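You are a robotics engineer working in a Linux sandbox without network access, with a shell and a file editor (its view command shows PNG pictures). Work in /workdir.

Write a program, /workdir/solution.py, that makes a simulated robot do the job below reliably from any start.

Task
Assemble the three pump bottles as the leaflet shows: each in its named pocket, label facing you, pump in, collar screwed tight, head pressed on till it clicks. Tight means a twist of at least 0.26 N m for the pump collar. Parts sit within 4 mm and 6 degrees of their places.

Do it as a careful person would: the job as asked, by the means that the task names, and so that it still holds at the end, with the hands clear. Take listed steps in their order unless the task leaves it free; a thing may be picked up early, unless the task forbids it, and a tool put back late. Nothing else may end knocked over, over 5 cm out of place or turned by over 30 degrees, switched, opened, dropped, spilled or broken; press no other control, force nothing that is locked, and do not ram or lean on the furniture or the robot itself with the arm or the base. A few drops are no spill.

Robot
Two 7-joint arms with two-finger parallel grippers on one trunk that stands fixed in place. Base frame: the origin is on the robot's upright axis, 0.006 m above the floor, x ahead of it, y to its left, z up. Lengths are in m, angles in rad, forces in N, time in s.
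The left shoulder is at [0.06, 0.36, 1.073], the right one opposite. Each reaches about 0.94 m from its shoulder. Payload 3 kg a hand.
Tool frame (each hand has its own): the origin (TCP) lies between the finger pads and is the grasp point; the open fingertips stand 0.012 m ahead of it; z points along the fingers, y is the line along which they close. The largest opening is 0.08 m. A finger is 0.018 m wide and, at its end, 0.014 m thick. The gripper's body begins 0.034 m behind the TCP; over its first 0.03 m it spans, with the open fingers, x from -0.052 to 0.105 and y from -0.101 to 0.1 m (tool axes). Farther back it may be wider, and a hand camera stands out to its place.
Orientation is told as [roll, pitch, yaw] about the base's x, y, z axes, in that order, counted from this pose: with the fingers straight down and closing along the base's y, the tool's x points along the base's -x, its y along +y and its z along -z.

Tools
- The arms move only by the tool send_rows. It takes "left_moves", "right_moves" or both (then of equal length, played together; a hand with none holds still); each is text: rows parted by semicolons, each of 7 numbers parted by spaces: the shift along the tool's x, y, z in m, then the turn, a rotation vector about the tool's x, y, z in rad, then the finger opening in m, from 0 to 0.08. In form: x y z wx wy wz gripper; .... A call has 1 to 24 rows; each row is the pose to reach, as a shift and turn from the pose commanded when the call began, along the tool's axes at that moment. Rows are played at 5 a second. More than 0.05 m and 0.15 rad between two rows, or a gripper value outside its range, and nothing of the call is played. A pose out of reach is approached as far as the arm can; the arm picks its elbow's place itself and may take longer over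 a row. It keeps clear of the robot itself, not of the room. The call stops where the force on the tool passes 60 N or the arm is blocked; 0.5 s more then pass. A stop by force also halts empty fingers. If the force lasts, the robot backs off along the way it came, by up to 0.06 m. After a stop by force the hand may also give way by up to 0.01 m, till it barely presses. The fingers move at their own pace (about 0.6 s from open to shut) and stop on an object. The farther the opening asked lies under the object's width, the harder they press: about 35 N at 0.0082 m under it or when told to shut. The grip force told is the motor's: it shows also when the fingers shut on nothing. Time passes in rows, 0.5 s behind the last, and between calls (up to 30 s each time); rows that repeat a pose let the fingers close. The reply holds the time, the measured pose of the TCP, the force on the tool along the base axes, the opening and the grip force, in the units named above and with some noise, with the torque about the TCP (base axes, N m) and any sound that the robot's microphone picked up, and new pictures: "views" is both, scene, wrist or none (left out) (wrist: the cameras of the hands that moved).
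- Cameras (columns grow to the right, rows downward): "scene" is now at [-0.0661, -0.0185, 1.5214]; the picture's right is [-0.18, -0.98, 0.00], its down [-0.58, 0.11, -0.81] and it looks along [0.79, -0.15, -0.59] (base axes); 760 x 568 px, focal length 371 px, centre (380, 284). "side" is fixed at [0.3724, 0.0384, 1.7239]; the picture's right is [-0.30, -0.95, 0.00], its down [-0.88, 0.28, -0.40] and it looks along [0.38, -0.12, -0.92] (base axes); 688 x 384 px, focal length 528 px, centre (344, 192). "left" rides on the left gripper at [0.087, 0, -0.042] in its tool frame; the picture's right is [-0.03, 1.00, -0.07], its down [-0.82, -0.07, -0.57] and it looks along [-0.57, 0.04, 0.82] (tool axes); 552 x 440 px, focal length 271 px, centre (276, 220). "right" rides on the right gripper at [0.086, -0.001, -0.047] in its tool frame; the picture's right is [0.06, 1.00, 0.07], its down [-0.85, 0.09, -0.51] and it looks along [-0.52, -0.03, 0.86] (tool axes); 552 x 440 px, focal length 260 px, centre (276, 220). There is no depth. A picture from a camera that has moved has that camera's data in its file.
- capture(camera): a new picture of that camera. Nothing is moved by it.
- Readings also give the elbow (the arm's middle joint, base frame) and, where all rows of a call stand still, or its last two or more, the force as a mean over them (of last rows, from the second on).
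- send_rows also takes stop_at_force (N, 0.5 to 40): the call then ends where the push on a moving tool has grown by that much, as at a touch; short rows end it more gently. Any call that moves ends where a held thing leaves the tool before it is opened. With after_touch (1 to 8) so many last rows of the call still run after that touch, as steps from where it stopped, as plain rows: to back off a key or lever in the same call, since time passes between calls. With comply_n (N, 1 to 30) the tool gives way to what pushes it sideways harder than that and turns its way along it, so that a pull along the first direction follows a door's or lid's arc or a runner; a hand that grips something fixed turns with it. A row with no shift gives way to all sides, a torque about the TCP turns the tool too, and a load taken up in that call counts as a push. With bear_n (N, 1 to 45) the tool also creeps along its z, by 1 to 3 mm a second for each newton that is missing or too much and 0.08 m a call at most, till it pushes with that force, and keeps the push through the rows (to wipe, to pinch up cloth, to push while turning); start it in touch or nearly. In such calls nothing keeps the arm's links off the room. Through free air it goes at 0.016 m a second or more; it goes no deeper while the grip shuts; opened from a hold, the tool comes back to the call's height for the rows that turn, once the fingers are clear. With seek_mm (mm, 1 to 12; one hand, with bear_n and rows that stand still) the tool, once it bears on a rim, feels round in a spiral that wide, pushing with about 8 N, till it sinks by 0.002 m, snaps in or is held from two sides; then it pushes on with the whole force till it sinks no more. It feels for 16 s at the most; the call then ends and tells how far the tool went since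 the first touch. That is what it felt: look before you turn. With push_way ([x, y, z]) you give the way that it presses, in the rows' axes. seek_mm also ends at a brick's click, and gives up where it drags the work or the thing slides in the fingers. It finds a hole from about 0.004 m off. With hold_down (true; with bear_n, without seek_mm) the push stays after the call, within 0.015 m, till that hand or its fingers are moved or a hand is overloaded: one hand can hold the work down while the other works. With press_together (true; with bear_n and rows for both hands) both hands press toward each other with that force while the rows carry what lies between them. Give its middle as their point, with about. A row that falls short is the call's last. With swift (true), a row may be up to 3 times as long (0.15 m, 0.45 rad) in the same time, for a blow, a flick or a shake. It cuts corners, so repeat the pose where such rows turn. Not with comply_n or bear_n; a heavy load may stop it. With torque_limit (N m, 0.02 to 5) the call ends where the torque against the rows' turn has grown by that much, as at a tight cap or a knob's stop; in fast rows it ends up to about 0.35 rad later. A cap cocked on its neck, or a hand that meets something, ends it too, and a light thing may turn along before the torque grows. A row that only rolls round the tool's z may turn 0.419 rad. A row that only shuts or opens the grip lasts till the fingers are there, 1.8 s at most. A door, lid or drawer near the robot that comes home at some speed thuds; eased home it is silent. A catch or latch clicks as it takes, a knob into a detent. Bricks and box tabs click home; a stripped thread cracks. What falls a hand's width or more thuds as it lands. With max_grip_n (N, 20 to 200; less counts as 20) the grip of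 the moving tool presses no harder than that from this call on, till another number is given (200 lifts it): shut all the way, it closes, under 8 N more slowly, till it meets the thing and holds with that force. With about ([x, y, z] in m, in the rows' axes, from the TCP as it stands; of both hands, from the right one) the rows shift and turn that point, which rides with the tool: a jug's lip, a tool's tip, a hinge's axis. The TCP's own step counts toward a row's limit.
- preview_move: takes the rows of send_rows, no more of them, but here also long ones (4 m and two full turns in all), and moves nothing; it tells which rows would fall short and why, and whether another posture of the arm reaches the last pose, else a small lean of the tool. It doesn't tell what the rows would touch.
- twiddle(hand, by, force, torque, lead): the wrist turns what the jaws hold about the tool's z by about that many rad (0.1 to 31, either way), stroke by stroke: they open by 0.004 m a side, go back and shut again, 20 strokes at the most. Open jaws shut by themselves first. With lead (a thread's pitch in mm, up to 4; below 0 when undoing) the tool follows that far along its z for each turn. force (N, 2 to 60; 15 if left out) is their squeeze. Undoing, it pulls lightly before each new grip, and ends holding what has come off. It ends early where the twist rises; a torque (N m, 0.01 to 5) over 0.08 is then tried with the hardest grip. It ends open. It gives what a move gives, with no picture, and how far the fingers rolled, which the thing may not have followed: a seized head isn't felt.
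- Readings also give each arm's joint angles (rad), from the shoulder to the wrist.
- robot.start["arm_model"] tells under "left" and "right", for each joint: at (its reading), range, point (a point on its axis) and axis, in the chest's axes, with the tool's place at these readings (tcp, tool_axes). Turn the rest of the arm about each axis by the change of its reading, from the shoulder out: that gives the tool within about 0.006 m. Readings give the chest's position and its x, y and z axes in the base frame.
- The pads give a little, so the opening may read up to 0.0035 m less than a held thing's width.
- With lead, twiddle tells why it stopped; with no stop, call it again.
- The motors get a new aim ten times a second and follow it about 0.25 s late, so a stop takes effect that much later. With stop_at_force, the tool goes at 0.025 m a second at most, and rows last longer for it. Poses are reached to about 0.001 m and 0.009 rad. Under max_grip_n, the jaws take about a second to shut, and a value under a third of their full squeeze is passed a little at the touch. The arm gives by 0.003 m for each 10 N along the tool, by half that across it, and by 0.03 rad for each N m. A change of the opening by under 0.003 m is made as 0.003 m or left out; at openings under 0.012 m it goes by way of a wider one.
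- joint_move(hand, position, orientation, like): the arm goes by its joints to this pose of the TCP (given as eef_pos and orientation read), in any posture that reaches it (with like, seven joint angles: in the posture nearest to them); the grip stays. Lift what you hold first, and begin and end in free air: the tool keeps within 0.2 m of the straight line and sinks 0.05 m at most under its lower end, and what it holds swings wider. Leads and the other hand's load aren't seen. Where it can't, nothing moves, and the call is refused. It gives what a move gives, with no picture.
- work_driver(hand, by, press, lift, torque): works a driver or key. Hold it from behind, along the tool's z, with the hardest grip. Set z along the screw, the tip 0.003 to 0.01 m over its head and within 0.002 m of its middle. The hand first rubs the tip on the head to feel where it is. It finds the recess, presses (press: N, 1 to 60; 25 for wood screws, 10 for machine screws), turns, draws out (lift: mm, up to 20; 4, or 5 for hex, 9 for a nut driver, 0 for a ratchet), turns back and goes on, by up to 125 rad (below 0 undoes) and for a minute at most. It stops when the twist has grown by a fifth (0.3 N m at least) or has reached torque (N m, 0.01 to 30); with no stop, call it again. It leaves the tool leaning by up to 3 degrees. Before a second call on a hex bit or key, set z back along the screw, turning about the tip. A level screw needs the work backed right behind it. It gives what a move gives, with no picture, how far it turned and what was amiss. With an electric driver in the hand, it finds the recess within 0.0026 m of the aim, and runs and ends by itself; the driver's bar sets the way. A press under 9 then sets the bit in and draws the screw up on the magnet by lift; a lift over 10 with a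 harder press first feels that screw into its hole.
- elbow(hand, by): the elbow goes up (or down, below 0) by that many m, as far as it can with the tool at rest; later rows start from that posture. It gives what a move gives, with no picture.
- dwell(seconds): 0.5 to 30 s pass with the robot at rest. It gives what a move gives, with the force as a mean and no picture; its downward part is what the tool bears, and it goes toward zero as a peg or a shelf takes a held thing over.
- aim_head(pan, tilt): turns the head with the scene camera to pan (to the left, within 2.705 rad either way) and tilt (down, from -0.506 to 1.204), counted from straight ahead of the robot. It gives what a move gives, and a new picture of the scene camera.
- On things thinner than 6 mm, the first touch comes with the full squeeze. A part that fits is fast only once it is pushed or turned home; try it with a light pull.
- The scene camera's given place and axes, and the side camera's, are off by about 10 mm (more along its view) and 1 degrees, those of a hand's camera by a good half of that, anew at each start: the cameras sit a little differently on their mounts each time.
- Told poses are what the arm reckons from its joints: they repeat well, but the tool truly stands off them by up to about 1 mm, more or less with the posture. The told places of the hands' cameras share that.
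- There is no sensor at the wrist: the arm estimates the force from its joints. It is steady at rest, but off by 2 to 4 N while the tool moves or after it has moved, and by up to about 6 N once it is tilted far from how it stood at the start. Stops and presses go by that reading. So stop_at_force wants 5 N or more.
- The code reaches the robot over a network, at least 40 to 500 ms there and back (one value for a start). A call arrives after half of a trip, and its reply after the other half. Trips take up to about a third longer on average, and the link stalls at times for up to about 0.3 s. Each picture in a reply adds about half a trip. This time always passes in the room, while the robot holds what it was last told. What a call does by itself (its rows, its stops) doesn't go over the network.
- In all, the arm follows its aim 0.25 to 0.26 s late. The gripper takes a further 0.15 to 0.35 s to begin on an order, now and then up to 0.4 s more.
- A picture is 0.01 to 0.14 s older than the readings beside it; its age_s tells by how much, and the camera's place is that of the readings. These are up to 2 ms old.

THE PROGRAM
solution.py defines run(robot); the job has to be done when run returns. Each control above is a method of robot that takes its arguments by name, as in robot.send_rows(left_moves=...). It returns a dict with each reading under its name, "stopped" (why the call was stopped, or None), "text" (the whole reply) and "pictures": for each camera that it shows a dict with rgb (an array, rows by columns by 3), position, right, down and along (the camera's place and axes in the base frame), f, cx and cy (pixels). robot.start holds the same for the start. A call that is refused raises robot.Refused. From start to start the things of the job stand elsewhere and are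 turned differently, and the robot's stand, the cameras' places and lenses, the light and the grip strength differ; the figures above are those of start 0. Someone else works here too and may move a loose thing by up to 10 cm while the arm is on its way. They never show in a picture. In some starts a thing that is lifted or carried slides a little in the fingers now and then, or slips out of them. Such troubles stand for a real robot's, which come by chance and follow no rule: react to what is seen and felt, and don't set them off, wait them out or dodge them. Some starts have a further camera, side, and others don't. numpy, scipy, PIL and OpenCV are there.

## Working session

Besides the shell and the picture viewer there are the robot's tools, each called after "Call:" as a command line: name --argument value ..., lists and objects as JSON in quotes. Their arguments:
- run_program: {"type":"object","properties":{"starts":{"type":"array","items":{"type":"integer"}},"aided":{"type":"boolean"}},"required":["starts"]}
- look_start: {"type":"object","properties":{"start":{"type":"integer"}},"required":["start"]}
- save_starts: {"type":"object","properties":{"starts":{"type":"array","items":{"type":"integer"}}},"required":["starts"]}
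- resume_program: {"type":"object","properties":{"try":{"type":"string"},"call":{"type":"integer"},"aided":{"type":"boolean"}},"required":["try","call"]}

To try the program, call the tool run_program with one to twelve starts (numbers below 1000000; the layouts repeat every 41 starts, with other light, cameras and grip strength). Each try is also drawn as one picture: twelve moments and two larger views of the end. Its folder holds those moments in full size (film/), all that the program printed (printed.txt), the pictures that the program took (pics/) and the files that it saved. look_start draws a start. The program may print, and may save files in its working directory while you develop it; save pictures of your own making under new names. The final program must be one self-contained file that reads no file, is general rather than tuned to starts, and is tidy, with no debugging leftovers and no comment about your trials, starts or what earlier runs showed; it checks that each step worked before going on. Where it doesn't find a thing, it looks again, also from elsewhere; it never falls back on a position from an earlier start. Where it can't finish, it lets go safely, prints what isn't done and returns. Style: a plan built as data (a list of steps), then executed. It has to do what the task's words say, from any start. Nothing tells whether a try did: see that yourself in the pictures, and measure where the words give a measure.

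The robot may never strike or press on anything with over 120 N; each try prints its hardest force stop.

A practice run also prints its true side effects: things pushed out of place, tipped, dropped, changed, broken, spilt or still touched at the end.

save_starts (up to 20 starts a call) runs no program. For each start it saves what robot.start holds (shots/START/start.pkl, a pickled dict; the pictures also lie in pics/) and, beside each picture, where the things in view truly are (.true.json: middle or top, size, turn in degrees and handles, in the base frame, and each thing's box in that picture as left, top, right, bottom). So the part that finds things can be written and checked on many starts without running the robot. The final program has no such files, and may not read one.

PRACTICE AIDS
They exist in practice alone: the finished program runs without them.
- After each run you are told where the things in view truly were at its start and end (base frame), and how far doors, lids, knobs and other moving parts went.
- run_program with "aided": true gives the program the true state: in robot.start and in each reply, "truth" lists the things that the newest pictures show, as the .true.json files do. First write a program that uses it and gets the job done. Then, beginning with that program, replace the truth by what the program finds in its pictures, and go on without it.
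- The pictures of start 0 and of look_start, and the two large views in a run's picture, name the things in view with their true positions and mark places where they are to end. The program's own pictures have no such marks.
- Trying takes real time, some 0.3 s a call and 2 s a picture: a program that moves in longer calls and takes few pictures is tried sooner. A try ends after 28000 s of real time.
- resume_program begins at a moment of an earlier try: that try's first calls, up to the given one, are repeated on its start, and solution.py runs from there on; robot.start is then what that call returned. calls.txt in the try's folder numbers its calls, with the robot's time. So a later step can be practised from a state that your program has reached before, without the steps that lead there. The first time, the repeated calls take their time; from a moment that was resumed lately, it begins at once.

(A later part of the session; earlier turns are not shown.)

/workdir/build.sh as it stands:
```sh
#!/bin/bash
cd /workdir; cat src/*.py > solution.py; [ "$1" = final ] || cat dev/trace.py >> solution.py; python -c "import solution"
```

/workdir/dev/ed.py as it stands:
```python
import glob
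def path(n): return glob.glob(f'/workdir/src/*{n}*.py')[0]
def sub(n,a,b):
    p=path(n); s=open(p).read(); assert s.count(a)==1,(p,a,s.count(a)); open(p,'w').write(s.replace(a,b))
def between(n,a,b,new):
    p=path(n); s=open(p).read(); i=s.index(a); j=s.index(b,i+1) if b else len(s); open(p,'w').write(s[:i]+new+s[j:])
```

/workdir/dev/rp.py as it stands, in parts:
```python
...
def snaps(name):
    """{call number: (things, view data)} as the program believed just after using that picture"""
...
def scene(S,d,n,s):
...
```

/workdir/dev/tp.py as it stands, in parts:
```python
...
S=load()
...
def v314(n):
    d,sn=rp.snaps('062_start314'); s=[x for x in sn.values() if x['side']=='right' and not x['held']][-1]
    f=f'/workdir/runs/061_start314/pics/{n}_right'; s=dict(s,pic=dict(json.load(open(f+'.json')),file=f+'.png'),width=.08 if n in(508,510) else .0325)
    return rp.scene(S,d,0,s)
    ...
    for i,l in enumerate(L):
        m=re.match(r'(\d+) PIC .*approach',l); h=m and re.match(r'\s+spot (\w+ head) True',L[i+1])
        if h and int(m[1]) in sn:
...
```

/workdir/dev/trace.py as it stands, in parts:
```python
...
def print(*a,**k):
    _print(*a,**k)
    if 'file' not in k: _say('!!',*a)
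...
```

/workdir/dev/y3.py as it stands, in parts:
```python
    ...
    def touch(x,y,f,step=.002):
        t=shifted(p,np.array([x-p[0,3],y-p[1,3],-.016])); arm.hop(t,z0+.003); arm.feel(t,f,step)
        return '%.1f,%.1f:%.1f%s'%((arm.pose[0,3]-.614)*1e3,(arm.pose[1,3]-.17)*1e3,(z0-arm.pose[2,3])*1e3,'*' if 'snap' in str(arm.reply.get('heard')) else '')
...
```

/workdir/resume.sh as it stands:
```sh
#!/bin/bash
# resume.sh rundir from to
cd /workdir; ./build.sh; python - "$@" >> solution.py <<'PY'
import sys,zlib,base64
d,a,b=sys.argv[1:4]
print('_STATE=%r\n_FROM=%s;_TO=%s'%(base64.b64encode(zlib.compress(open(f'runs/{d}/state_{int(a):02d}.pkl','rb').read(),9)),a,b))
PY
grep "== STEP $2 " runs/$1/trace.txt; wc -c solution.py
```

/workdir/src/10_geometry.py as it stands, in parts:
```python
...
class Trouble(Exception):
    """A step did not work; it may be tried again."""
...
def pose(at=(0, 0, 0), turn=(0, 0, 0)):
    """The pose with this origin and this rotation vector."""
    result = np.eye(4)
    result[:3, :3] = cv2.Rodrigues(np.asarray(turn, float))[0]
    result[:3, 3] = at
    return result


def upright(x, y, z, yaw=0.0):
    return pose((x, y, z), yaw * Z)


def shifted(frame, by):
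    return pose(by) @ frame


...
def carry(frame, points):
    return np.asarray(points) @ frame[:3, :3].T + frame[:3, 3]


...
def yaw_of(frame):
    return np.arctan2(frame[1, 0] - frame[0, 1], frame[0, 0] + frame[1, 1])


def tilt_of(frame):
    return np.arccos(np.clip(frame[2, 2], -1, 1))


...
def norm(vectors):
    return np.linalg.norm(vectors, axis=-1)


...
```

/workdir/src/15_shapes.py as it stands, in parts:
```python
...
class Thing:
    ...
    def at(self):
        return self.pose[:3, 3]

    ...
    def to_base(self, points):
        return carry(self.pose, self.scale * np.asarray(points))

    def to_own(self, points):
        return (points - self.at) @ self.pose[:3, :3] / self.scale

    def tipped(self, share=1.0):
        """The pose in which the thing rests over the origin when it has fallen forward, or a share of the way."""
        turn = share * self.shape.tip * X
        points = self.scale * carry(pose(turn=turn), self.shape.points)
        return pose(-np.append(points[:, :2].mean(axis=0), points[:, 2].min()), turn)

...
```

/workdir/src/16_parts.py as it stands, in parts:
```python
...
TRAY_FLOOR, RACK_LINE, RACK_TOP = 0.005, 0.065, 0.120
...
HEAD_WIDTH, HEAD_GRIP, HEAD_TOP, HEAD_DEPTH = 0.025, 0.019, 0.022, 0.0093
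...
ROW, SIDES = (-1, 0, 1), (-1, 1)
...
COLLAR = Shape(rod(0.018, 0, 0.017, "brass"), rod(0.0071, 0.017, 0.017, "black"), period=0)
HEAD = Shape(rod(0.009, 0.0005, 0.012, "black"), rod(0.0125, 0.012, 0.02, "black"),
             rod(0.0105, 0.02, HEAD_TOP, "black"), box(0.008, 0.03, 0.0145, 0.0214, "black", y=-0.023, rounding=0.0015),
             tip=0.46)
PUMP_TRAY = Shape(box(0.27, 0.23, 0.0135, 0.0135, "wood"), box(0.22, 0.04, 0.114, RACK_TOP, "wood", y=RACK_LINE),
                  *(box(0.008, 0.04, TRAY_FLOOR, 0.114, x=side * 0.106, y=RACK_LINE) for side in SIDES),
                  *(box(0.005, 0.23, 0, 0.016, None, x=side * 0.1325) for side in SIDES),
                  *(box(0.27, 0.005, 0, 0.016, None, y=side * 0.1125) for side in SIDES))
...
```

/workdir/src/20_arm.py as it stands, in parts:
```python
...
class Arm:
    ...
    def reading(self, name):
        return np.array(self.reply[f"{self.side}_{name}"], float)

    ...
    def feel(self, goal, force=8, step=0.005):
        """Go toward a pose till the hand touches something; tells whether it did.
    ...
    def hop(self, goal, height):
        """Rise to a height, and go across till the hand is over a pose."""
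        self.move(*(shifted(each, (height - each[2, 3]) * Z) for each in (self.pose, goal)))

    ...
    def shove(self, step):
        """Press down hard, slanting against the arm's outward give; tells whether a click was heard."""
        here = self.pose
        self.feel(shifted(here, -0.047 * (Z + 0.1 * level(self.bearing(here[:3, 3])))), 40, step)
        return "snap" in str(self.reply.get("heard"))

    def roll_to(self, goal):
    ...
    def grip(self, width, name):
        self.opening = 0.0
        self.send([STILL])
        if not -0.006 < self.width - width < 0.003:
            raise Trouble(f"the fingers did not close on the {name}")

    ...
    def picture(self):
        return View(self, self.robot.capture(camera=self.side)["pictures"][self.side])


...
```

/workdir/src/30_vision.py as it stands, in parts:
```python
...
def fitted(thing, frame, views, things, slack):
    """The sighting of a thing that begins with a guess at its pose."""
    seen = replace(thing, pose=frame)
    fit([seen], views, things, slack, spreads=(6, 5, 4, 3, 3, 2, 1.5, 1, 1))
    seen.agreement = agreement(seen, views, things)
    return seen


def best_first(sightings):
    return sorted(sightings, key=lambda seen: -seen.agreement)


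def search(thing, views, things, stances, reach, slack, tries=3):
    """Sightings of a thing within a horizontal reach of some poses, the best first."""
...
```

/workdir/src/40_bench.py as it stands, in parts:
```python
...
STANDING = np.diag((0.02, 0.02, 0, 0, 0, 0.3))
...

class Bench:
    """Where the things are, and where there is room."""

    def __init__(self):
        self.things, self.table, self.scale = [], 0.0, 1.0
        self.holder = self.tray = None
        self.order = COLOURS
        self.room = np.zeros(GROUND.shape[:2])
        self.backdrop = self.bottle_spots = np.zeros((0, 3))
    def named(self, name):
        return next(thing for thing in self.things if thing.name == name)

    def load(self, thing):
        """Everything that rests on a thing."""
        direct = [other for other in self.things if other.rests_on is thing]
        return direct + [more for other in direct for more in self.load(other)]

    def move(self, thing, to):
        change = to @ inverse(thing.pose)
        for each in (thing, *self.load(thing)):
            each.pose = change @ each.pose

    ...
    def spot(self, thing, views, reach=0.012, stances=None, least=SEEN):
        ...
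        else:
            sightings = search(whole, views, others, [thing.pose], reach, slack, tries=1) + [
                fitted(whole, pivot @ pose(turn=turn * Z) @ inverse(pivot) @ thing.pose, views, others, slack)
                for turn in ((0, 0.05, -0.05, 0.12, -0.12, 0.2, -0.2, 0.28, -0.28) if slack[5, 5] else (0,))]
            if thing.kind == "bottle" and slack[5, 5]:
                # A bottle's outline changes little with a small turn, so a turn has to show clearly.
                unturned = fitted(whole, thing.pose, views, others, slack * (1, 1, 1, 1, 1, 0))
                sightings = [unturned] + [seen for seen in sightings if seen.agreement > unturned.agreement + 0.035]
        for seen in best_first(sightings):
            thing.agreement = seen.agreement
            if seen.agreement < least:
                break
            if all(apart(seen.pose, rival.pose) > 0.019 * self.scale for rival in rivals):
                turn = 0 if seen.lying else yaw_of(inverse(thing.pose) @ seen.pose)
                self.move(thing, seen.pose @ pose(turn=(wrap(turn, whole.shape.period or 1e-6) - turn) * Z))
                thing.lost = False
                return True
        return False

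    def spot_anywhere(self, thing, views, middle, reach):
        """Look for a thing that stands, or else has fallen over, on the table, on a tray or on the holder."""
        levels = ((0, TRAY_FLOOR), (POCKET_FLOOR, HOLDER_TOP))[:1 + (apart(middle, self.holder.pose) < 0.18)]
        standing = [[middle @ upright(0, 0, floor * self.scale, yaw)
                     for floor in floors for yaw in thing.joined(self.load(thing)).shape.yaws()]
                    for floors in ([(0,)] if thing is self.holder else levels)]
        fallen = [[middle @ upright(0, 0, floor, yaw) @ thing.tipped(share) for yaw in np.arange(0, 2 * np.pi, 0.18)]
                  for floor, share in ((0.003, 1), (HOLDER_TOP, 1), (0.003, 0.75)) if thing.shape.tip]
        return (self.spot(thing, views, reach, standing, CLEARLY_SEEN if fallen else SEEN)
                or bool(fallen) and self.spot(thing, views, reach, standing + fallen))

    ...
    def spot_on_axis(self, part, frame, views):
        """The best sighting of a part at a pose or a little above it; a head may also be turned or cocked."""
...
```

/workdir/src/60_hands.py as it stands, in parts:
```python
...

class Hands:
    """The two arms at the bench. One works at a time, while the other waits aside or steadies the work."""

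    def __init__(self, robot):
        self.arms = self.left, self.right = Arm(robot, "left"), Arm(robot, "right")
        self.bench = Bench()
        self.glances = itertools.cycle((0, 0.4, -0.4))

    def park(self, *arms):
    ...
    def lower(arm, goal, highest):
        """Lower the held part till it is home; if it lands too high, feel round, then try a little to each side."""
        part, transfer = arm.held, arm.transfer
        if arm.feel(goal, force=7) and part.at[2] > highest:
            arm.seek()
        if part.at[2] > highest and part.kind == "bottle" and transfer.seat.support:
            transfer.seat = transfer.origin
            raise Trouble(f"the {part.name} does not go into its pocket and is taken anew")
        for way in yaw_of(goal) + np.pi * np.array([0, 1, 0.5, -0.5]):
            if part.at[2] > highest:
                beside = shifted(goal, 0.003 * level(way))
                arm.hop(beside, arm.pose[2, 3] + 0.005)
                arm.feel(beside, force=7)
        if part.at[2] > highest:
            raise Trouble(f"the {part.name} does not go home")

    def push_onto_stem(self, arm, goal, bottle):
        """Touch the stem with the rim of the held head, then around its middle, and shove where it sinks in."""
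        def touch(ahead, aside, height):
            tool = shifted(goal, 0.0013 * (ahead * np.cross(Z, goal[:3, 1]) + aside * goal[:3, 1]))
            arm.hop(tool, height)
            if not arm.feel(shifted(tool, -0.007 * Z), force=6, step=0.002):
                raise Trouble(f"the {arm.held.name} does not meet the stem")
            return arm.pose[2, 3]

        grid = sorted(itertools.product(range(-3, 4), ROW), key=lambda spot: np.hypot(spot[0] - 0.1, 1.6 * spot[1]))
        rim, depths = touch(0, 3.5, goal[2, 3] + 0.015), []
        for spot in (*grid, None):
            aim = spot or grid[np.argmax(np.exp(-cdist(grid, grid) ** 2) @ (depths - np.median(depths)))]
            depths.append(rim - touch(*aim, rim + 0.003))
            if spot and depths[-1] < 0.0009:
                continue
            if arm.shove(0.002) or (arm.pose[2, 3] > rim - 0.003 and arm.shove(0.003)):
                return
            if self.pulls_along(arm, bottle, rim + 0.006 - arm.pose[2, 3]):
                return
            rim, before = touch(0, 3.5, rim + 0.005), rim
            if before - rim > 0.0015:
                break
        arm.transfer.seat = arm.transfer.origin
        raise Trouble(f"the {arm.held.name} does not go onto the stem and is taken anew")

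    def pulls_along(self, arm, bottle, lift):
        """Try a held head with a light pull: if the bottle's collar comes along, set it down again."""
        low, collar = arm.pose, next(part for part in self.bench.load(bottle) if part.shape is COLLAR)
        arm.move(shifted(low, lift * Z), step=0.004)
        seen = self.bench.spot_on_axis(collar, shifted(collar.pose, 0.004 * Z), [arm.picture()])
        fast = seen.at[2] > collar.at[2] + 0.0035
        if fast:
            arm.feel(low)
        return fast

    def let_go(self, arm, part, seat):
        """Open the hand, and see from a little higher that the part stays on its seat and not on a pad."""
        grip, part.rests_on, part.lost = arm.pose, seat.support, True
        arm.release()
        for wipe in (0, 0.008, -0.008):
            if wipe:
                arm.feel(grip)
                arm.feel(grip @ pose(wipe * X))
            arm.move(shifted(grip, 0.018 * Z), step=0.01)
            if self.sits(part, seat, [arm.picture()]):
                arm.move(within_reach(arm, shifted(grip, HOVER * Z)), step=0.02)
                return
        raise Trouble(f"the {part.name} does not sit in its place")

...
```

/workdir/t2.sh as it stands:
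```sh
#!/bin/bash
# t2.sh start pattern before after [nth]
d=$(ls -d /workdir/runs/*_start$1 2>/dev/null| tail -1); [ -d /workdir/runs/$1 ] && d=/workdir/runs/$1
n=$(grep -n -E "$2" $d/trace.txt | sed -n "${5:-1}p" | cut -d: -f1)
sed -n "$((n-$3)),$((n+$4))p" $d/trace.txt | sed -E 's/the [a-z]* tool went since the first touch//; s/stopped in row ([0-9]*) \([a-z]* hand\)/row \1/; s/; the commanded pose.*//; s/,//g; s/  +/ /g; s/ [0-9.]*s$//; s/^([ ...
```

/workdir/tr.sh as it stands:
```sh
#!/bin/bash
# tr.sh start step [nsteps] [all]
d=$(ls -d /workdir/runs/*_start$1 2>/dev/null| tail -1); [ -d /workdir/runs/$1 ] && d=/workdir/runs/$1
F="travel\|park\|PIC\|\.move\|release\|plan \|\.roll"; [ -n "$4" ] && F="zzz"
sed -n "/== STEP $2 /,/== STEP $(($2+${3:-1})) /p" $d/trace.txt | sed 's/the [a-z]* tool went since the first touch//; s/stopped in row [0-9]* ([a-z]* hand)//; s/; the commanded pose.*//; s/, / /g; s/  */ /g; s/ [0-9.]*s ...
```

```bash
cd /workdir; sed -n '/^def handling_of/,/^def plan_stopover/p' src/50_plan.py; cat > dev/hv.py <<'E'
import sys,re,glob,numpy as np
R=[]
for d in sorted(sum((glob.glob(f'/workdir/runs/{p}_start*') for p in sys.argv[1:]),[])):
    try: T=open(d+'/trace.txt').read()
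    except: continue
    for m in re.finditer(r'inhand \w+ head (\S+) (?:(?!inhand).)*?touch.feel \[.*?\] \[(.*?)\](?:(?!inhand).)*?axis \w+ head (\S+)',T,re.S):
        o=np.array(m[2].split(','),float); R.append((abs(o[2]),float(m[1]),float(m[3]),o[1],d[-12:]))
R.sort(); A=np.array([r[:4] for r in R])
for lo in np.arange(0,3.2,.4):
    s=A[(A[:,0]>=lo)&(A[:,0]<lo+.4)]
    if len(s): print('%.1f n%d inhand %.2f min %.2f <.42:%d | axis %.2f min %.2f <.42:%d'%(lo,len(s),s[:,1].mean(),s[:,1].min(),(s[:,1]<.42).sum(),s[:,2].mean(),s[:,2].min(),(s[:,2]<.42).sum()))
E
python dev/hv.py 047 050 051 055 060 062
```

```text
def handling_of(part):
    size = part.scale
    if part.shape is HOLDER:
        height = HOLDER_TOP * size - 0.008
        walls = [Hold((0, side * 0.0363 * size, height), yaw, 0.0193 * size) for side in SIDES for yaw in (0, np.pi)]
        dividers = [Hold((side * POCKET_PITCH * size / 2, 0, height), way * np.pi / 2, 0.0307 * size)
                    for side in SIDES for way in SIDES]
        return Handling(walls + dividers, 0.02, 0.035, 0.035, 1.5, proud=0.012)
    if part.shape is PUMP:
        length = TUBE_LENGTH * size + 0.012
        holds = [Hold((0, 0, PUMP_GRIP), yaw, 0.0132 * size) for yaw in ALL_ROUND]
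        return Handling(holds, 0.02, length, length, 6, proud=0.007)
    if part.shape is COLLAR:
        holds = [Hold((0, 0, height), yaw, COLLAR_WIDTH * size, cost)
                 for height, cost in ((0.017, 0), (0.011 * size + 0.0135, 2)) for yaw in ALL_ROUND]
        return Handling(holds, 0.009, 0, (STEM_TOP + COLLAR_LOOSE) * size + 0.008, 3, SLANTS, 0.007)
    if part.shape is HEAD:
        holds = [Hold((0, 0, height), side * np.pi / 2 + skew, HEAD_WIDTH * size, cost + abs(skew) + (side < 0))
                 for height, cost in ((HEAD_GRIP * size, 0), (0.011 * size + 0.0135, 1))
                 for side in SIDES for skew in (0, 0.25, -0.25, 0.5, -0.5)]
        holds += [Hold((0, -out * size, HEAD_GRIP * size), yaw + side * np.pi / 2, width * size, 1, True)
                  for out, width, yaws in ((0, HEAD_WIDTH + 0.002, (0.62, -0.62, 0.8, -0.8)), (0.029, 0.008, (0,)),
                                           (0.013, 0.05, np.pi / 2 + np.linspace(-0.36, 0.36, 5)))
                  for side in SIDES for yaw in yaws]
        return Handling(holds, 0.009, 0, HEAD_DEPTH * size + 0.008, 3, SLANTS, 0.011)
    entry = (HOLDER_TOP - POCKET_FLOOR) * size + 0.012
    if part.lying:
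        holds = [Hold(size * (height * Z - 0.012 * np.sign(lean) * level(yaw)), yaw, 0.052 * size, 0, True, lean)
                 for height, leans in ((0.088, (0.8, -1.15)), (0.06, (1.6, -1.6)), (0.03, (1.6, -1.6)))
                 for lean in leans for yaw in ALL_ROUND[::6]]
        return Handling(holds, 0.02, HOVER, entry, 2)
    holds = [Hold((0, 0, BOTTLE_TOP * size + 0.001), yaw, NECK_WIDTH * size) for yaw in NECK_FLATS]
    return Handling(holds, 0.02, 0.04, entry, 5)


@dataclass
class Seat:
    """Where a part belongs: a pose in the frame of its support, or in the base frame."""
    support: Thing
    offset: np.ndarray

    @property
    def pose(self):
        return self.support.pose @ self.offset if self.support else self.offset


@dataclass
class Transfer:
    """A way to bring a part to its seat: tool is the grip in the part's frame, path the hand's way out from it."""
    cost: float
    arm: Arm
    tool: np.ndarray
    width: float
    opening: float
    way: np.ndarray
    path: list
    origin: Seat
    seat: Seat = None


def strain_cost(strain):
    return np.where(strain > MOST_STRAIN, np.inf, strain ** 2)


def gap_cost(gap):
    return np.where(gap < 0, np.inf, 3 * ramp(gap, 0.012, 0) ** 3 + 3 * ramp(gap, 0.003, 0))


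def path_cost(bench, arm, path, opening, ignored):
    cost = strain_cost(arm.strain(np.array(path)).max())
    if np.isinf(cost) or not bench.within_span(path[0]):
        return np.inf
    aside = abs(wrap(arm.attitude(path[0])[1] - arm.bearing(path[0][:3, 3])))
    return float(cost + 0.05 * aside + gap_cost(bench.clearance(path, opening, ignored).min()))


def rising(tool, height, way=Z, step=0.025):
    return [shifted(tool, part * way) for part in np.linspace(0, height, int(height / step) + 2)]


def picks(bench, arm, part, lean, ignored, makeshift=False):
    """The ways in which a hand with this lean can take a part from where it is."""
    handling = handling_of(part)
    for hold in handling.holds:
        tool, opening = tool_pose(hold.at, hold.yaw, hold.lean + lean), hold.width + handling.spare_opening
        grip = part.pose @ tool
        if hold.makeshift > makeshift or np.isinf(path_cost(bench, arm, [grip], opening, ignored)):
            continue
        options, doubt = [], 2 * sum(norm(turn_of(inverse(tool) @ failed)) < 0.25 for failed in part.failed_grips)
        for slant in handling.slants:
            way = unit(Z + slant * np.cross(grip[:3, 1], Z))
            path = rising(grip, max(HOVER, handling.lift), way, 0.004 if slant else 0.025)
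            path += rising(path[-1], 0.05)[1:] if slant else []
            cost = path_cost(bench, arm, path, opening, ignored) + 0.3 * abs(slant) + doubt
            options.append(Transfer(cost + hold.cost + handling.lean_cost * abs(lean), arm, tool, hold.width,
                                    opening, way, path, Seat(None, part.pose)))
            if cost < 0.3:
                break
        best = min(options, key=lambda option: option.cost)
        if np.isfinite(best.cost):
            yield best


def plan_transfer(bench, arms, part, seat):
    """The easiest way to bring a part onto a seat, or None."""
    handling, ignored = handling_of(part), [part, seat.support]
    if seat.support not in (None, bench.holder):
        ignored += bench.load(seat.support)
    best, place_costs = None, {}
    for lean, arm in itertools.product(LEANS, arms):
        if best and best.cost < handling.lean_cost * abs(lean):
            break
        for pick in picks(bench, arm, part, lean, (part,), seat.support is None):
            for turn in (0,) if part.shape.period else ALL_ROUND:
                tool = seat.pose @ pose(turn=turn * Z) @ pick.tool
                key = arm, tuple(np.round(tool, 4).flat)
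                if key not in place_costs:
                    path = rising(tool, handling.entry if seat.support else 2 * HOVER)
                    place_costs[key] = path_cost(bench, arm, path, pick.opening, ignored)
                if pick.cost + place_costs[key] < (best.cost if best else np.inf):
                    best = replace(pick, cost=pick.cost + place_costs[key],
                                   seat=Seat(seat.support, seat.offset @ pose(turn=turn * Z)))
    return best


def can_go_on(bench, arms, part, stop, seat):
    """Whether a part could easily be brought from another pose to its seat or, if it lay there, be stood up."""
    actual, part.pose = part.pose, stop
    seats = [Seat(None, upright(*part.at[:2], bench.table, yaw)) for yaw in ALL_ROUND[::3]] if part.lying else [seat]
    easy = any(getattr(plan_transfer(bench, arms, part, each), "cost", np.inf) < 4 for each in seats)
    part.pose = actual
    return easy


def plan_stopover(bench, arms, part, seat):Traceback (most recent call last):
  File "/workdir/dev/hv.py", line 7, in <module>
    o=np.array(m[2].split(','),float); R.append((abs(o[2]),float(m[1]),float(m[3]),o[1],d[-12:]))
ValueError: could not convert string to float: ' 3.018] F [-1.0'
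```

```bash
cd /workdir; sed -i 's/touch.feel \\\[.\*?\\\] \\\[(.\*?)\\\]/touch.feel \\[[^]]*\\] \\[([^]]*)\\]/' dev/hv.py; python dev/hv.py 047 050 051 055 060 062; sed -n '/^def plan_stopover/,/^def [a-z]*_goal/p' src/50_plan.py | head -40; grep -n AWKWARD src/*.py
```

```text
0.0 n111 inhand 0.51 min 0.28 <.42:8 | axis 0.65 min 0.47 <.42:0
0.4 n35 inhand 0.57 min 0.42 <.42:0 | axis 0.64 min 0.55 <.42:0
0.8 n1 inhand 0.49 min 0.49 <.42:0 | axis 0.62 min 0.62 <.42:0
2.0 n1 inhand 0.40 min 0.40 <.42:1 | axis 0.57 min 0.57 <.42:0
2.4 n5 inhand 0.39 min 0.30 <.42:2 | axis 0.46 min 0.14 <.42:1
2.8 n6 inhand 0.28 min 0.24 <.42:6 | axis 0.33 min 0.19 <.42:4
def plan_stopover(bench, arms, part, seat):
    """A free spot on the table or on a tray where a part can be set down and taken anew, or None."""
    spots = np.vstack([GROUND[::12, ::12][bench.room[::12, ::12] > 0.045] + bench.table * Z, bench.bottle_spots,
                       bench.tray.to_base([(x, -0.06, TRAY_FLOOR) for x in np.linspace(-0.07, 0.07, 5)])])
    handiness = norm(spots - part.at) + spots[:, 0] - np.minimum(norm(spots - bench.holder.at), 0.25)
    spots = spots[np.argsort(handiness)]
    for stance, radius in [(pose(), 0.044), (part.tipped(), 0.075)][:1 + part.lying]:
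        free = spots[bench.free_radius(spots, part) > radius][:10]
        transfers = (plan_transfer(bench, arms, part, Seat(None, upright(*spot, yaw_of(seat.pose) + turn) @ stance))
                     for turn in (0, 1.6, -1.6, 3.1, 0.8, -0.8, 2.4, -2.4) for spot in free)
        useful = (each for each in transfers if each and can_go_on(bench, arms, part, each.seat.pose, seat))
        best = min(itertools.islice(useful, 5), key=lambda transfer: transfer.cost, default=None)
        if best:
            return best.seat
    return None


def plan_rake(bench, arm, pump_pose, collar, goal):
    """Tool poses that put the tip of a held pump into a collar, draw it to a point and come out."""
    pump, options = Thing("pump", PUMP, pump_pose, bench.scale), []
    for turn, lean in itertools.product((0, 0.25, -0.25, 0.5, -0.5), (0.45, 0.6, 0.75)):
        tool = tool_pose((0, 0, 0), yaw_of(bench.tray.pose) + np.pi / 2 + turn, lean)
        axis, near_tip = (tool @ pump_pose)[:3, 2], carry(tool @ pump_pose, (0.009 - TUBE_LENGTH * bench.scale) * Z)
        corners = [shifted(tool, at + 0.0155 * bench.scale * Z - near_tip + out * axis)
                   for at, out in ((goal, 0.04), (collar.at, 0.02), (collar.at, 0), (goal, 0), (goal, 0.04))]
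        path = np.array(arm.lines(corners, 0.02))
        gap = bench.clearance(path, 0.013, (collar, arm.held), pump).min()
        options.append((strain_cost(arm.strain(path).max()) + gap_cost(gap) + 2 * (1 - axis[2]) + abs(turn), corners))
    cost, corners = min(options, key=lambda option: option[0])
    if np.isinf(cost):
        raise OutOfReach(f"not even a tube reaches the {collar.name}")
    return corners


def rake_goal(bench, arms, collar, seat):
src/50_plan.py:9:MOST_STRAIN, AWKWARD = 0.95, 6.0
src/70_job.py:129:            if kind == "collar" and costs[part] > AWKWARD:
```

```bash
cd /workdir; python - <<'E'
import re,glob
n=0
for d in sorted(glob.glob('runs/0[3-6]*_start*')):
    try: T=open(d+'/trace.txt').read()
    except: continue
    for step in (14,17,20):
        if f'== STEP {step} put the' not in T: continue
        t=T.split(f'== STEP {step} ')[1].split('== STEP')[0]; n+=1
        if 'head on' not in t[:30]: continue
        c=re.findall(r'plan (\w+) head (\w+)(?: cost (\S+))?',t)
        y=re.search(r'touch.feel \[[^]]*\] \[[^,]*,[^,]*, ([^]]*)\]',t); back=y and abs(float(y[1]))>2
        stop=len(re.findall(r'let_go.release',t))>1
        if stop or back: print(d[5:],step,'STOP'*stop,'BACK'*bool(back),[x[2] or None for x in c],re.findall(r'!! .*: (.*)',t))
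print(n)
E
```

```text
032_start232 14 STOP  ['1.0', None, '5.6', '1.0', None, None, None, None, None, None, None, None, None, None, None, None, None, None, None, None, None, None, None, None, None, None, None, None, None, None, None, None, None, None, None, None, None, None, None, None, None, None, None, None, None, None, None, None, '1.1', '5.6', '1.1'] ['the first head does not sit in its place.', 'the first head is not to be found.', 'no hand can bring the first head to its place.', 'the second head does not sit in its place.']
039_start215 14 STOP  ['0.7', '1.8', '1.8', '0.7', None, None, None, None, None, None, None, None, None, None, None, None, None, None, None, None, None, None, None, None, None, None, None, None, None, None, None, None, None, None, None, None, None, None, None, None, None, None, None, None, None, None, None, None, None, None, None, None, None, None, None, None, None, None, None, None, None, None, None, None, None, None, None, None, None, None, None, None, None, None, None, None, None, None, None, None, None, None, None, None, None, None, '1.6', '1.8', '1.6'] ['the first head does not sit in its place.', 'no hand can bring the first head to its place.']
041_start215 14 STOP  ['0.7', '1.8', '1.8', '0.7', None, None, None, None, None, None, None, '4.2', '0.1', None, None, None, '3.0', '3.3', '6.9', None, None, None, None, '2.0', None, '4.3', '0.6', None, '3.4', '2.9', None, '3.0', None, None, None, None, None, '2.6', None, None, None, None, None, None, None, None, None, None, '3.5', '0.7', '3.0', '3.2', None, None, None, None, None, None, None, None, None, None, None, None, None, None, None, None, None, None, None, None, None, None, None, None, None, None, None, None, None, None, None, None, None, None, None, None, None, None, None, None, None, None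, None, None, None, None, None, None, None, None, None, None, None, None, None, None, None, None, None, None, None, None, None, None, None, None, None, None, None, None, None, None, None, None, None, None, None, None, None, None, None] ['the first head does not click onto the stem and is taken anew.', 'the first head does not sit in its place.', 'the first head does not click onto the stem and is taken anew.', 'the first head does not sit in its place.', 'no hand can bring the first head to its place.']
042_start253 20  BACK ['5.6', '5.6'] []
042_start255 17 STOP  ['1.7', '4.6', '1.7', '1.9', '4.6', '1.9', '1.9', '3.0', '4.6', '3.0', '1.3'] ['the second head does not click onto the stem and is taken anew.', 'the fingers did not close on the second head.', 'the second head does not click onto the stem and is taken anew.', 'the second head does not sit in its place.', 'the second head does not meet the stem.', 'put the middle head on; press the middle head home; point the middle spout to the front; put the right head on; press the right head home; point the right spout to the front; check the finished set.']
042_start256 20  BACK ['1.6', '1.6'] []
047_start258 20  BACK ['5.6', '5.6'] []
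047_start269 20  BACK ['1.6', '1.6'] []
048_start262 14  BACK ['2.8', '4.2', '5.3', '2.8'] ['the first head does not sit in its place.']
050_start258 20  BACK ['5.7', '5.7'] ['the third head does not sit in its place.']
050_start269 20  BACK ['1.6', '1.6'] []
051_start284 14  BACK ['4.7', '1.2', '4.7', '1.2'] ['the second head does not sit in its place.']
055_start289 20  BACK ['5.7', '5.7'] []
055_start290 17  BACK ['4.9', '6.0', '4.9'] []
055_start294 20  BACK ['5.7', '5.7'] []
055_start297 20  BACK ['1.6', '1.6'] []
060_start299 20  BACK ['5.7', '5.7'] ['the third head does not sit in its place.']
060_start303 14  BACK ['2.7', '4.5', '5.3', '2.7'] ['the first head does not sit in its place.']
060_start304 20 STOP BACK ['4.6', '4.6', '5.1', '5.1', '1.2', '1.1', '1.1'] ['the fingers did not close on the first head.', 'the first head does not go onto the stem and is taken anew.', 'the first head does not sit in its place.']
284
```

```bash
cd /workdir; grep -h "touch.feel.*snap" runs/0[4-6]*/trace.txt | cut -c1-170; cd dev; python - <<'E'
from ed import *
between('60','    def push_onto_stem','    def let_go','''    def push_onto_stem(self, arm, goal, bottle):
        """Touch the stem with the rim of the held head, then around its middle, and shove where it sinks in.

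        A stiff head hardly sinks at a light touch, so a slight dip is tried with a firmer one.
        """
        def touch(ahead, aside, height):
            tool = shifted(goal, 0.0013 * (ahead * np.cross(Z, goal[:3, 1]) + aside * goal[:3, 1]))
            arm.hop(tool, height)
            if not arm.feel(shifted(tool, -0.007 * Z), force=6, step=0.002):
                raise take_anew(arm, "does not meet the stem")
            return arm.pose[2, 3]

        def soundings():
            for spot in grid:
                yield spot, 0.0009
            deepest = grid[np.argmax(np.exp(-cdist(grid, grid) ** 2) @ (depths - np.median(depths)))]
            yield from [(deepest, 0.0005)] * 3

        grid = sorted(itertools.product(range(-3, 4), ROW), key=lambda spot: np.hypot(spot[0] - 0.1, 1.6 * spot[1]))
        rim, depths = touch(0, 3.5, goal[2, 3] + 0.015), []
        for aim, enough in soundings():
            if 0.00025 < rim - touch(*aim, rim + 0.003) < 0.0009:
                arm.feel(shifted(arm.pose, -0.014 * Z), force=float(arm.reading("finger_force")) / 3, step=0.002)
            depths.append(rim - arm.pose[2, 3])
            if depths[-1] < enough:
                continue
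            if arm.clicked or arm.shove(0.002) or (arm.pose[2, 3] > rim - 0.003 and arm.shove(0.003)):
                return
            if self.pulls_along(arm, bottle, rim + 0.006 - arm.pose[2, 3]):
                return
            rim, before = touch(0, 3.5, rim + 0.005), rim
            if abs(before - rim) > 0.0015:
                break
        raise take_anew(arm, "does not go onto the stem")

    def pulls_along(self, arm, bottle, lift):
        """Try a held head with a light pull: if the bottle's collar comes along, set it down again."""
        bench, low = self.bench, arm.pose
        collar = next(part for part in bench.load(bottle) if part.shape is COLLAR)
        bench.spot(bench.holder, [arm.picture()])
        arm.move(shifted(low, lift * Z), step=0.004)
        seen = bench.spot_on_axis(collar, shifted(collar.pose, 0.004 * Z), [arm.picture()])
        fast = seen.at[2] > collar.at[2] + 0.0035
        if fast:
            arm.feel(low)
        return fast

''')
sub('60','''            transfer.seat = transfer.origin
            raise Trouble(f"the {part.name} does not go into its pocket and is taken anew")
''','''            raise take_anew(arm, "does not go into its pocket")
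''')
sub('60','''        part, transfer = arm.held, arm.transfer
        if arm.feel''','''        part = arm.held
        if arm.feel''')
sub('60','and transfer.seat.support:','and arm.transfer.seat.support:')
sub('60','''class Hands:''','''def take_anew(arm, why):
    """The trouble that sends a held part back to where it came from, for a fresh grip."""
    arm.transfer.seat = arm.transfer.origin
    return Trouble(f"the {arm.held.name} {why} and is taken anew")


class Hands:''')
sub('20','''        return "snap" in str(self.reply.get("heard"))
''','''        return self.clicked
''')
sub('20','''    @property
    def mount(self):''','''    @property
    def clicked(self):
        return "snap" in str(self.reply.get("heard"))

    @property
    def mount(self):''')
sub('40','''        for seen in best_first(sightings):
            thing.agreement''','''        if thing.shape is HEAD:
            sightings = [weigh_stance(seen, views, others) for seen in best_first(sightings)[:4]]
        for seen in best_first(sightings):
            thing.agreement''')
sub('40','''class Bench''','''def weigh_stance(head, views, things):
    """A sighting of a head, upright or tipped onto its spout; the two look alike, so a tip has to show clearly."""
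    foot = upright(0, 0, head.to_base(HEAD.points)[:, 2].min(), yaw_of(head.pose))
    other = foot if tilt_of(head.pose) > 0.01 else foot @ head.tipped()
    other = shifted(other, (head.to_base(HEAD_GRIP * Z) - carry(other, HEAD_GRIP * Z)) * (1, 1, 0))
    stances = [pose(other[:3, 3], turn * Z) @ pose(-other[:3, 3]) @ other for turn in (0, 0.2, -0.2)]
    sightings = [head, *search(head, views, things, stances, 0.012, STANDING, tries=1)]
    return max(sightings, key=lambda seen: seen.agreement - 0.12 * tilt_of(seen.pose))


class Bench''')
E
cd ..; sed -n '/def push_onto_stem/,/def pulls_along/p' src/60_hands.py | tail -8; grep -n "def apart" -A4 src/10_geometry.py; grep -n "def tilt_of" -A3 src/10_geometry.py; grep -n "def yaw_of" -A3 src/10_geometry.py; grep -n "def fitted" -A22 src/30_vision.py; grep -n "^class Bench" -B4 src/40_bench.py
```

```text
574 831.6 r push_onto_stem.touch.feel [0.6434, 0.1866, 0.91] [0.007, -0.189, -0.092] F [-0.3, -0.3, 1.7] M 0.09 w 0.0226 54 heard: snap TOUCH
549 890.5 r push_onto_stem.touch.feel [0.6108, 0.0807, 0.9183] [-0.002, 0.0, 0.494] F [0.8, -0.1, 1.1] M 0.09 w 0.0246 35 heard: snap TOUCH
579 951.9 r push_onto_stem.touch.feel [0.6099, -0.0058, 0.919] [-0.008, 0.002, -0.255] F [1.6, 0.4, 0.7] M 0.22 w 0.0246 35 heard: snap TOUCH
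544 868.8 r push_onto_stem.touch.feel [0.5716, 0.0362, 0.904] [0.009, 0.005, 0.276] F [-0.8, 0.6, 1.2] M 0.02 w 0.0217 48 heard: snap hardest press of base, trunk or arm 
            if self.pulls_along(arm, bottle, rim + 0.006 - arm.pose[2, 3]):
                return
            rim, before = touch(0, 3.5, rim + 0.005), rim
            if abs(before - rim) > 0.0015:
                break
        raise take_anew(arm, "does not go onto the stem")

    def pulls_along(self, arm, bottle, lift):
70:def apart(first, second):
71-    """Horizontal distance of two poses."""
72-    return np.hypot(*(first[:2, 3] - second[:2, 3]))
73-
74-
66:def tilt_of(frame):
67-    return np.arccos(np.clip(frame[2, 2], -1, 1))
68-
69-
62:def yaw_of(frame):
63-    return np.arctan2(frame[1, 0] - frame[0, 1], frame[0, 0] + frame[1, 1])
64-
65-
179:def fitted(thing, frame, views, things, slack):
180-    """The sighting of a thing that begins with a guess at its pose."""
181-    seen = replace(thing, pose=frame)
182-    fit([seen], views, things, slack, spreads=(6, 5, 4, 3, 3, 2, 1.5, 1, 1))
183-    seen.agreement = agreement(seen, views, things)
184-    return seen
185-
186-
187-def best_first(sightings):
188-    return sorted(sightings, key=lambda seen: -seen.agreement)
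189-
190-
191-def search(thing, views, things, stances, reach, slack, tries=3):
192-    """Sightings of a thing within a horizontal reach of some poses, the best first."""
193-    count = int(np.ceil(reach / thing.shape.grain))
194-    steps = thing.shape.grain * np.arange(-count, count + 1)
195-    shifts = steps[:, None, None] * X + steps[:, None] * Y
196-    strips = np.array_split(np.arange(len(steps)), int(np.ceil(reach / 0.08)))
197-    scores = np.zeros((len(stances), len(steps), len(steps)))
198-    for (index, stance), view, rows, columns in itertools.product(enumerate(stances), views, strips, strips):
199-        tile = np.ix_(rows, columns)
200-        middle = shifts[tile].mean(axis=(0, 1))
201-        edges = replace(thing, pose=shifted(stance, middle)).outline(view.eye)
35-    sightings = [head, *search(head, views, things, stances, 0.012, STANDING, tries=1)]
36-    return max(sightings, key=lambda seen: seen.agreement - 0.12 * tilt_of(seen.pose))
37-
38-
39:class Bench:
```

```bash
cd /workdir/dev; python - <<'E'
from ed import *
sub('40','''    other = shifted(other, (head.to_base(HEAD_GRIP * Z) - carry(other, HEAD_GRIP * Z)) * (1, 1, 0))
''','''    other = shifted(other, (head.to_base(HEAD_GRIP * Z) - carry(other, head.scale * HEAD_GRIP * Z)) * (1, 1, 0))
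''')
E
cat > tp2.py <<'E'
from tp import *
import time
for a in sys.argv[1:]:
    if a=='314':
        B=v314(505)[0]; h=B.named('first head'); h.rests_on=B.tray
        for t in B.things: t.lost=t.kind=='head'
        k=B.scale; a0=np.radians(-47); h.pose=S.upright(.664-.01275*k*np.sin(a0),-.168+.01275*k*np.cos(a0),B.table+.005*k,a0); p0=h.pose
        def rep(tag,ok): print(tag,ok,'%.2f'%h.agreement,h.at,'tilt %.0f yaw %.0f'%(np.degrees(S.tilt_of(h.pose)),np.degrees(S.yaw_of(h.pose))))
        rep('start',1); rep(505,B.spot(h,[v314(505)[1]])); h.pose=p0; t=time.time()
        rep('far',B.spot_anywhere(h,[v314(n)[1] for n in (508,510)],S.upright(*h.at[:2],B.table),.08)); print(time.time()-t)
        for n in (512,514): rep(n,B.spot(h,[v314(n)[1]]))
        continue
    d,sn=rp.snaps(a); L=open(d+'/trace.txt').read().split('\n'); o=a
    for i,l in enumerate(L):
        m=re.match(r'(\d+) PIC .*approach',l); h=m and re.match(r'\s+spot (\w+ head) True',L[i+1])
        if h and int(m[1]) in sn:
            try: B,v=rp.scene(S,d,0,sn[int(m[1])])
            except Exception: continue
            h=B.named(h[1]); b=S.tilt_of(h.pose); p=h.at; ok=B.spot(h,[v]); o+=' | %s %s %.0f>%.0f %.1f'%(m[1],ok,np.degrees(b),np.degrees(S.tilt_of(h.pose)),S.norm(h.at-p)*1e3)
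    print(o,flush=True)
E
export OMP_NUM_THREADS=1 OPENBLAS_NUM_THREADS=1; python tp2.py 314 $(ls ../runs/*/snaps.pkl | cut -d/ -f3 | grep -v ^020) | grep -v -E '^[0-9_a-z]+( \| [0-9]+ True 0>0 0\.[0-9])*$'
```

```text
start 1 0.00 [ 0.6727 -0.1599  0.7355] tilt 0 yaw -47
505 False 0.25 [ 0.6727 -0.1599  0.7355] tilt 0 yaw -47
far True 0.74 [ 0.72   -0.1258  0.7308] tilt 0 yaw -47
1.7052536010742188
512 True 0.80 [ 0.7254 -0.1183  0.7349] tilt 26 yaw -39
514 True 0.77 [ 0.7259 -0.1201  0.7349] tilt 26 yaw -39
023_start203 | 388 True 0>0 1.0 | 409 True 0>0 0.8 | 430 True 0>0 0.7
024_start201 | 388 True 0>0 0.0 | 406 True 1>0 0.7
```

```bash
cd /workdir/dev; python - <<'E'
from ed import *
between('40','def weigh_stance','class Bench','')
sub('40','sightings = [weigh_stance(seen','sightings = [self.weigh_stance(seen')
sub('40','''    def spot_anywhere''','''    def weigh_stance(self, head, views, others):
        """A head's sighting, upright or tipped onto its spout; the two look alike, so a tip has to show clearly."""
        on_tray = np.all(abs(self.tray.to_own(head.at)[:2]) < PUMP_TRAY.points[:, :2].max(axis=0))
        floor = self.tray.to_base(TRAY_FLOOR * Z)[2] if on_tray else head.to_base(HEAD.points)[:, 2].min()
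        sightings = []
        for stance in (pose(), head.tipped()):
            stance = shifted(stance, carry(stance, head.scale * HEAD_GRIP * Z) * (-1, -1, 0))
            poses = [upright(*head.to_base(HEAD_GRIP * Z)[:2], floor, yaw_of(head.pose) + turn) @ stance
                     for turn in (0, 0.2, -0.2)]
            sightings += [fitted(head, poses[0], views, others, STANDING),
                          *search(head, views, others, poses, 0.012, STANDING, tries=1)]
        return max(sightings, key=lambda seen: seen.agreement - 0.12 * tilt_of(seen.pose))

    def spot_anywhere''')
E
export OMP_NUM_THREADS=1 OPENBLAS_NUM_THREADS=1; python tp2.py 314 $(ls ../runs/*/snaps.pkl | cut -d/ -f3 | grep -v ^020) > /tmp/o.txt; grep -v -E '^[0-9_a-z]+( \| [0-9]+ True 0>0 0\.[0-9])*$' /tmp/o.txt; grep -o True /tmp/o.txt | wc -l; grep -n "^class Bench" -B4 ../src/40_bench.py
```

```text
start 1 0.00 [ 0.6727 -0.1599  0.7355] tilt 0 yaw -47
505 False 0.16 [ 0.6727 -0.1599  0.7355] tilt 0 yaw -47
far True 0.82 [ 0.7213 -0.1212  0.7391] tilt 26 yaw -40
1.950544834136963
512 True 0.83 [ 0.7216 -0.1206  0.7391] tilt 26 yaw -39
514 True 0.82 [ 0.7216 -0.1216  0.7391] tilt 26 yaw -40
023_start203 | 388 True 0>0 1.0 | 409 True 0>0 0.8 | 430 True 0>0 0.7
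024_start201 | 388 True 0>0 0.0 | 406 True 1>0 0.7
031_start226 | 441 True 0>0 6.4
103
25-    """Points on a thing's front, in its own frame, row by row."""
26-    return np.array([[(x, -depth, z) for x in xs] for z in zs])
27-
28-
29:class Bench:
```

```bash
cd /workdir; ./t2.sh 031_start226 "^441 PIC" 5 9; python dev/lint.py; ./resume.sh 062_start314 17 24
```

```text
 plan first head None
 plan first head right cost 8.5 lean .4 at [ . -.0126 .0184] way [-.5 -. .9]
 plan first head right cost 1.0 lean .0 at [. . .0184] way [. . 1.]
 plan first head right cost 8.5 lean .4 at [ . -.0126 .0184] way [-.5 -. .9]
440 r travel.move [.7492 -.2445 .8698] [-.002 -.402 .057] F [.1 .8 1.4] M -.11 w .058 0
441 PIC right take.approach.picture
 spot first head True .73 moved [ . -. .] -.0 no truth
442 r take.move [.7513 -.2458 .8191] [.0 -.4 .024] F [-.3 -1.4 .5] M .15 w .058 0
443 r reach.feel [.7861 -.2431 .7603] [.0 -.4 .024] F [1.0 -.3 2.0] M -.08 w .058 0
444 r take.grip [.786 -.2433 .7604] [.001 -.401 .024] F [.3 -1.0 3.2] M -.12 w .049 51
445 r take.move [.7507 -.2451 .8191] [.002 -.402 .026] F [-.2 -.6 -.1] M -.01 w .049 51
!! Trying to put the left head on: there is no clear way for the right hand.
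446 r feel [.7509 -.2452 .8882] [.002 -.4 .024] F [-.7 -1.1 -.3] M -.05 w .049 51
!! Trying to put the left head on: there is no clear way for the right hand.
447 r feel [.7508 -.2451 .9583] [.002 -.402 .025] F [-.1 -2.2 .7] M .01 w .049 52
lines 2000 long []
unused ['run']
[1382]
== STEP 17 put the middle head on after call 447
129919 solution.py
```

Call:
resume_program --try "061_start314" --call 456

```text
start 314: the program ran to its end; ended at 940 s after 75 calls; force stops 1, the hardest at 70 N; side effects: none; picture: runs/067_start314/film.png
truly, at the start (base frame, m): stone bottle holder middle [0.758, 0.249, 0.748], turned 157.0 degrees; brown shampoo bottle middle [0.754, 0.548, 0.79], turned -31.0 degrees; pump with dip tube middle [0.761, -0.009, 0.809], turned 82.0 degrees; green conditioner bottle middle [0.649, 0.607, 0.79], turned 97.0 degrees; pump with dip tube middle [0.773, -0.078, 0.809], turned 144.0 degrees; blue body wash bottle middle [0.635, 0.461, 0.79], turned 97.0 degrees; pump with dip tube middle [0.785, -0.147, 0.809], turned -22.0 degrees; pump collar middle [0.713, -0.012, 0.743], turned -73.0 degrees; pump head middle [0.615, -0.044, 0.746], turned 25.0 degrees; pump collar middle [0.708, -0.074, 0.743], turned -36.0 degrees; pump head middle [0.645, -0.121, 0.746], turned -144.0 degrees; pump collar middle [0.733, -0.146, 0.743], turned 141.0 degrees; pump head middle [0.664, -0.168, 0.746], turned -47.0 degrees; pump tray middle [0.713, -0.088, 0.787], turned -80.0 degrees; bottle tray middle [0.709, 0.537, 0.739], turned -95.0 degrees
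truly, at the end (base frame, m): stone bottle holder middle [0.622, 0.164, 0.748], turned -83.0 degrees; brown shampoo bottle middle [0.613, 0.242, 0.794], turned -84.0 degrees; pump with dip tube middle [0.613, 0.242, 0.815], turned 94.0 degrees; green conditioner bottle middle [0.623, 0.164, 0.794], turned -83.0 degrees; pump with dip tube middle [0.623, 0.163, 0.815], turned 168.0 degrees; blue body wash bottle middle [0.632, 0.087, 0.794], turned -83.0 degrees; pump with dip tube middle [0.632, 0.086, 0.815], turned -9.0 degrees; pump collar middle [0.632, 0.087, 0.845], turned -41.0 degrees; pump head middle [0.62, 0.085, 0.884], turned -83.0 degrees; pump collar middle [0.613, 0.242, 0.845], turned -3.0 degrees; pump head middle [0.601, 0.241, 0.884], turned -83.0 degrees; pump collar middle [0.623, 0.164, 0.845], turned -113.0 degrees; pump head middle [0.611, 0.162, 0.884], turned -82.0 degrees; pump tray middle [0.713, -0.088, 0.787], turned -80.0 degrees
clock 939.5 calls 75 cpu 29
```

```bash
cd /workdir; ./tr.sh 067_start314 17 5 | grep -E "plan|head |touch|shove|grip|feel" | cut -c1-200; grep -n "70 N" runs/067_start314/trace.txt | cut -c1-400; cd dev; python - <<'E'
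from tp import *
d,sn=rp.snaps('031_start226'); B,v=rp.scene(S,d,0,sn[441]); h=B.named('first head'); print(h.at,B.table,B.tray.at); B.spot(h,[v]); print(h.at,h.agreement)
E
```

```text
== STEP 17 put the middle head on after call 0
2 spot second head False 0.33 moved [0. 0. 0.] 0.0 no truth
6 spot second head True 0.80 moved [48.9 38.4 3.6] 9.4 no truth
8 spot second head True 0.76 moved [-0. -0. 0.] 0.0 no truth
10 816.1 r take.reach.feel [0.7169 -0.1278 0.7561] [0.235 -0.401 0.344] F [0.6 -1.5 2.8] M 0.03 w 0.032 0 TOUCH
11 817.4 r bring.take.grip [0.7168 -0.1268 0.7559] [0.235 -0.401 0.342] F [1.0 -2.1 1.6] M 0.07 w 0.022 63
14 inhand second head 0.49 [-0. 0. -0.3] [ 0. 0. -0.] no truth
17 828.8 r push_onto_stem.touch.feel [0.6245 0.1676 0.8996] [0.005 -0.002 -0.384] F [0.1 -1.5 0.6] M 0.01 w 0.022 63 TOUCH
19 831.8 r push_onto_stem.touch.feel [0.6225 0.1636 0.9001] [0.0 0.005 -0.375] F [1.4 -0.3 0.4] M -0.05 w 0.022 63 TOUCH
21 834.9 r push_onto_stem.touch.feel [0.6209 0.1629 0.9005] [0.005 -0.002 -0.382] F [-0.2 -0.8 1.1] M -0.05 w 0.022 63 TOUCH
23 838.0 r push_onto_stem.touch.feel [0.6232 0.1627 0.9001] [0.005 -0.002 -0.384] F [-0.9 0.3 0.1] M -0.03 w 0.022 63 TOUCH
25 840.9 r push_onto_stem.touch.feel [0.6225 0.1616 0.9003] [-0.002 -0.002 -0.377] F [2.1 0.5 1.9] M 0.04 w 0.022 63 TOUCH
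27 843.9 r push_onto_stem.touch.feel [0.6226 0.1644 0.9] [-0.002 -0.002 -0.377] F [0.9 1.0 1.3] M 0.0 w 0.022 63 TOUCH
29 846.9 r push_onto_stem.touch.feel [0.6194 0.1617 0.9005] [0.005 0.004 -0.377] F [1.2 0.8 0.6] M 0.0 w 0.022 63 TOUCH
31 849.8 r push_onto_stem.touch.feel [0.6221 0.1637 0.8997] [-0.002 0.0 -0.386] F [0.2 2.3 1.7] M -0.06 w 0.022 63 TOUCH
33 853.0 r push_onto_stem.touch.feel [0.621 0.1648 0.8993] [0.003 0.002 -0.38] F [0.3 0.3 1.9] M 0.01 w 0.022 63 TOUCH
34 855.3 r put.push_onto_stem.feel [0.623 0.1649 0.8952] [0.012 -0.004 -0.381] F [2.5 -0.4 16.8] M 0.11 w 0.022 63
35 859.2 r push_onto_stem.shove.feel [0.624 0.1656 0.8927] [0.037 -0.009 -0.38] F [-1.4 -0.7 4.9] M -0.08 w 0.022 63 heard: snap : the force on the tool passed its limit at 70 N (the readings are from
 axis second head 0.63 [0. 0. 1.8] -1.8 no truth
== STEP 18 press the middle head home after call 39
42 869.7 r press_head.feel [0.6222 0.1637 0.9069] [-0.002 -0.002 0.119] F [0.5 -0.1 2.7] M 0.01 w 0.0 47 TOUCH
43 873.7 r press_head.shove.feel [0.6227 0.1641 0.9061] [0.005 -0.008 0.119] F [0.8 0.2 1.6] M -0.08 w 0.0 48 TOUCH
 axis second head 0.71 [ 0. -0.3 1.1] 2.5 no truth
== STEP 20 put the right head on after call 45
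47 spot third head True 0.69 moved [ 0. 0. -0.] -0.0 no truth
49 892.1 r take.reach.feel [0.6102 -0.0333 0.7589] [0.002 -0.004 2.009] F [0.1 0.7 1.4] M 0.01 w 0.032 0
50 893.9 r bring.take.grip [0.6101 -0.0333 0.7589] [0.0 -0.004 2.009] F [0.2 0.5 1.6] M 0.01 w 0.0215 63
53 inhand third head 0.57 [ 0. -0.2 1.1] [ 0. -0. 0.] no truth
56 906.1 r push_onto_stem.touch.feel [0.6308 0.0905 0.9055] [-0.004 -0.007 0.119] F [0.3 -0.1 2.3] M -0.02 w 0.0215 63 TOUCH
58 909.4 r push_onto_stem.touch.feel [0.6311 0.086 0.9045] [0.001 0.0 0.126] F [-0.1 -0.6 1.2] M -0.01 w 0.0215 63 TOUCH
59 913.8 r push_onto_stem.shove.feel [0.6322 0.0868 0.8971] [0.005 -0.016 0.126] F [-1.8 -1.7 5.4] M 0.04 w 0.0215 63 heard: snap TOUCH
 axis third head 0.68 [-0.1 0.1 0.6] 0.3 no truth
== STEP 21 press the right head home after call 63
66 923.6 r press_head.feel [0.6327 0.0861 0.9062] [0.003 0.003 0.126] F [-0.3 -0.8 3.1] M 0.03 w 0.0 47 TOUCH
67 927.3 r press_head.shove.feel [0.6325 0.0859 0.9061] [0.003 -0.007 0.126] F [1.1 -0.1 4.7] M -0.09 w 0.0 48 TOUCH
 axis third head 0.71 [-0. 0.1 0.1] -0.3 no truth
46:35 859.2 r push_onto_stem.shove.feel [0.624, 0.1656, 0.8927] [0.037, -0.009, -0.38] F [-1.4, -0.7, 4.9] M -0.08 w 0.022 63 heard: snap stopped in row 16 (right hand): the force on the tool passed its limit at 70 N (the readings are from after th
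[ 0.7868 -0.2555  0.741 ] 0.741 [ 0.7507 -0.2892  0.741 ]
[ 0.7827 -0.2552  0.7459] 0.7428823270337722
```

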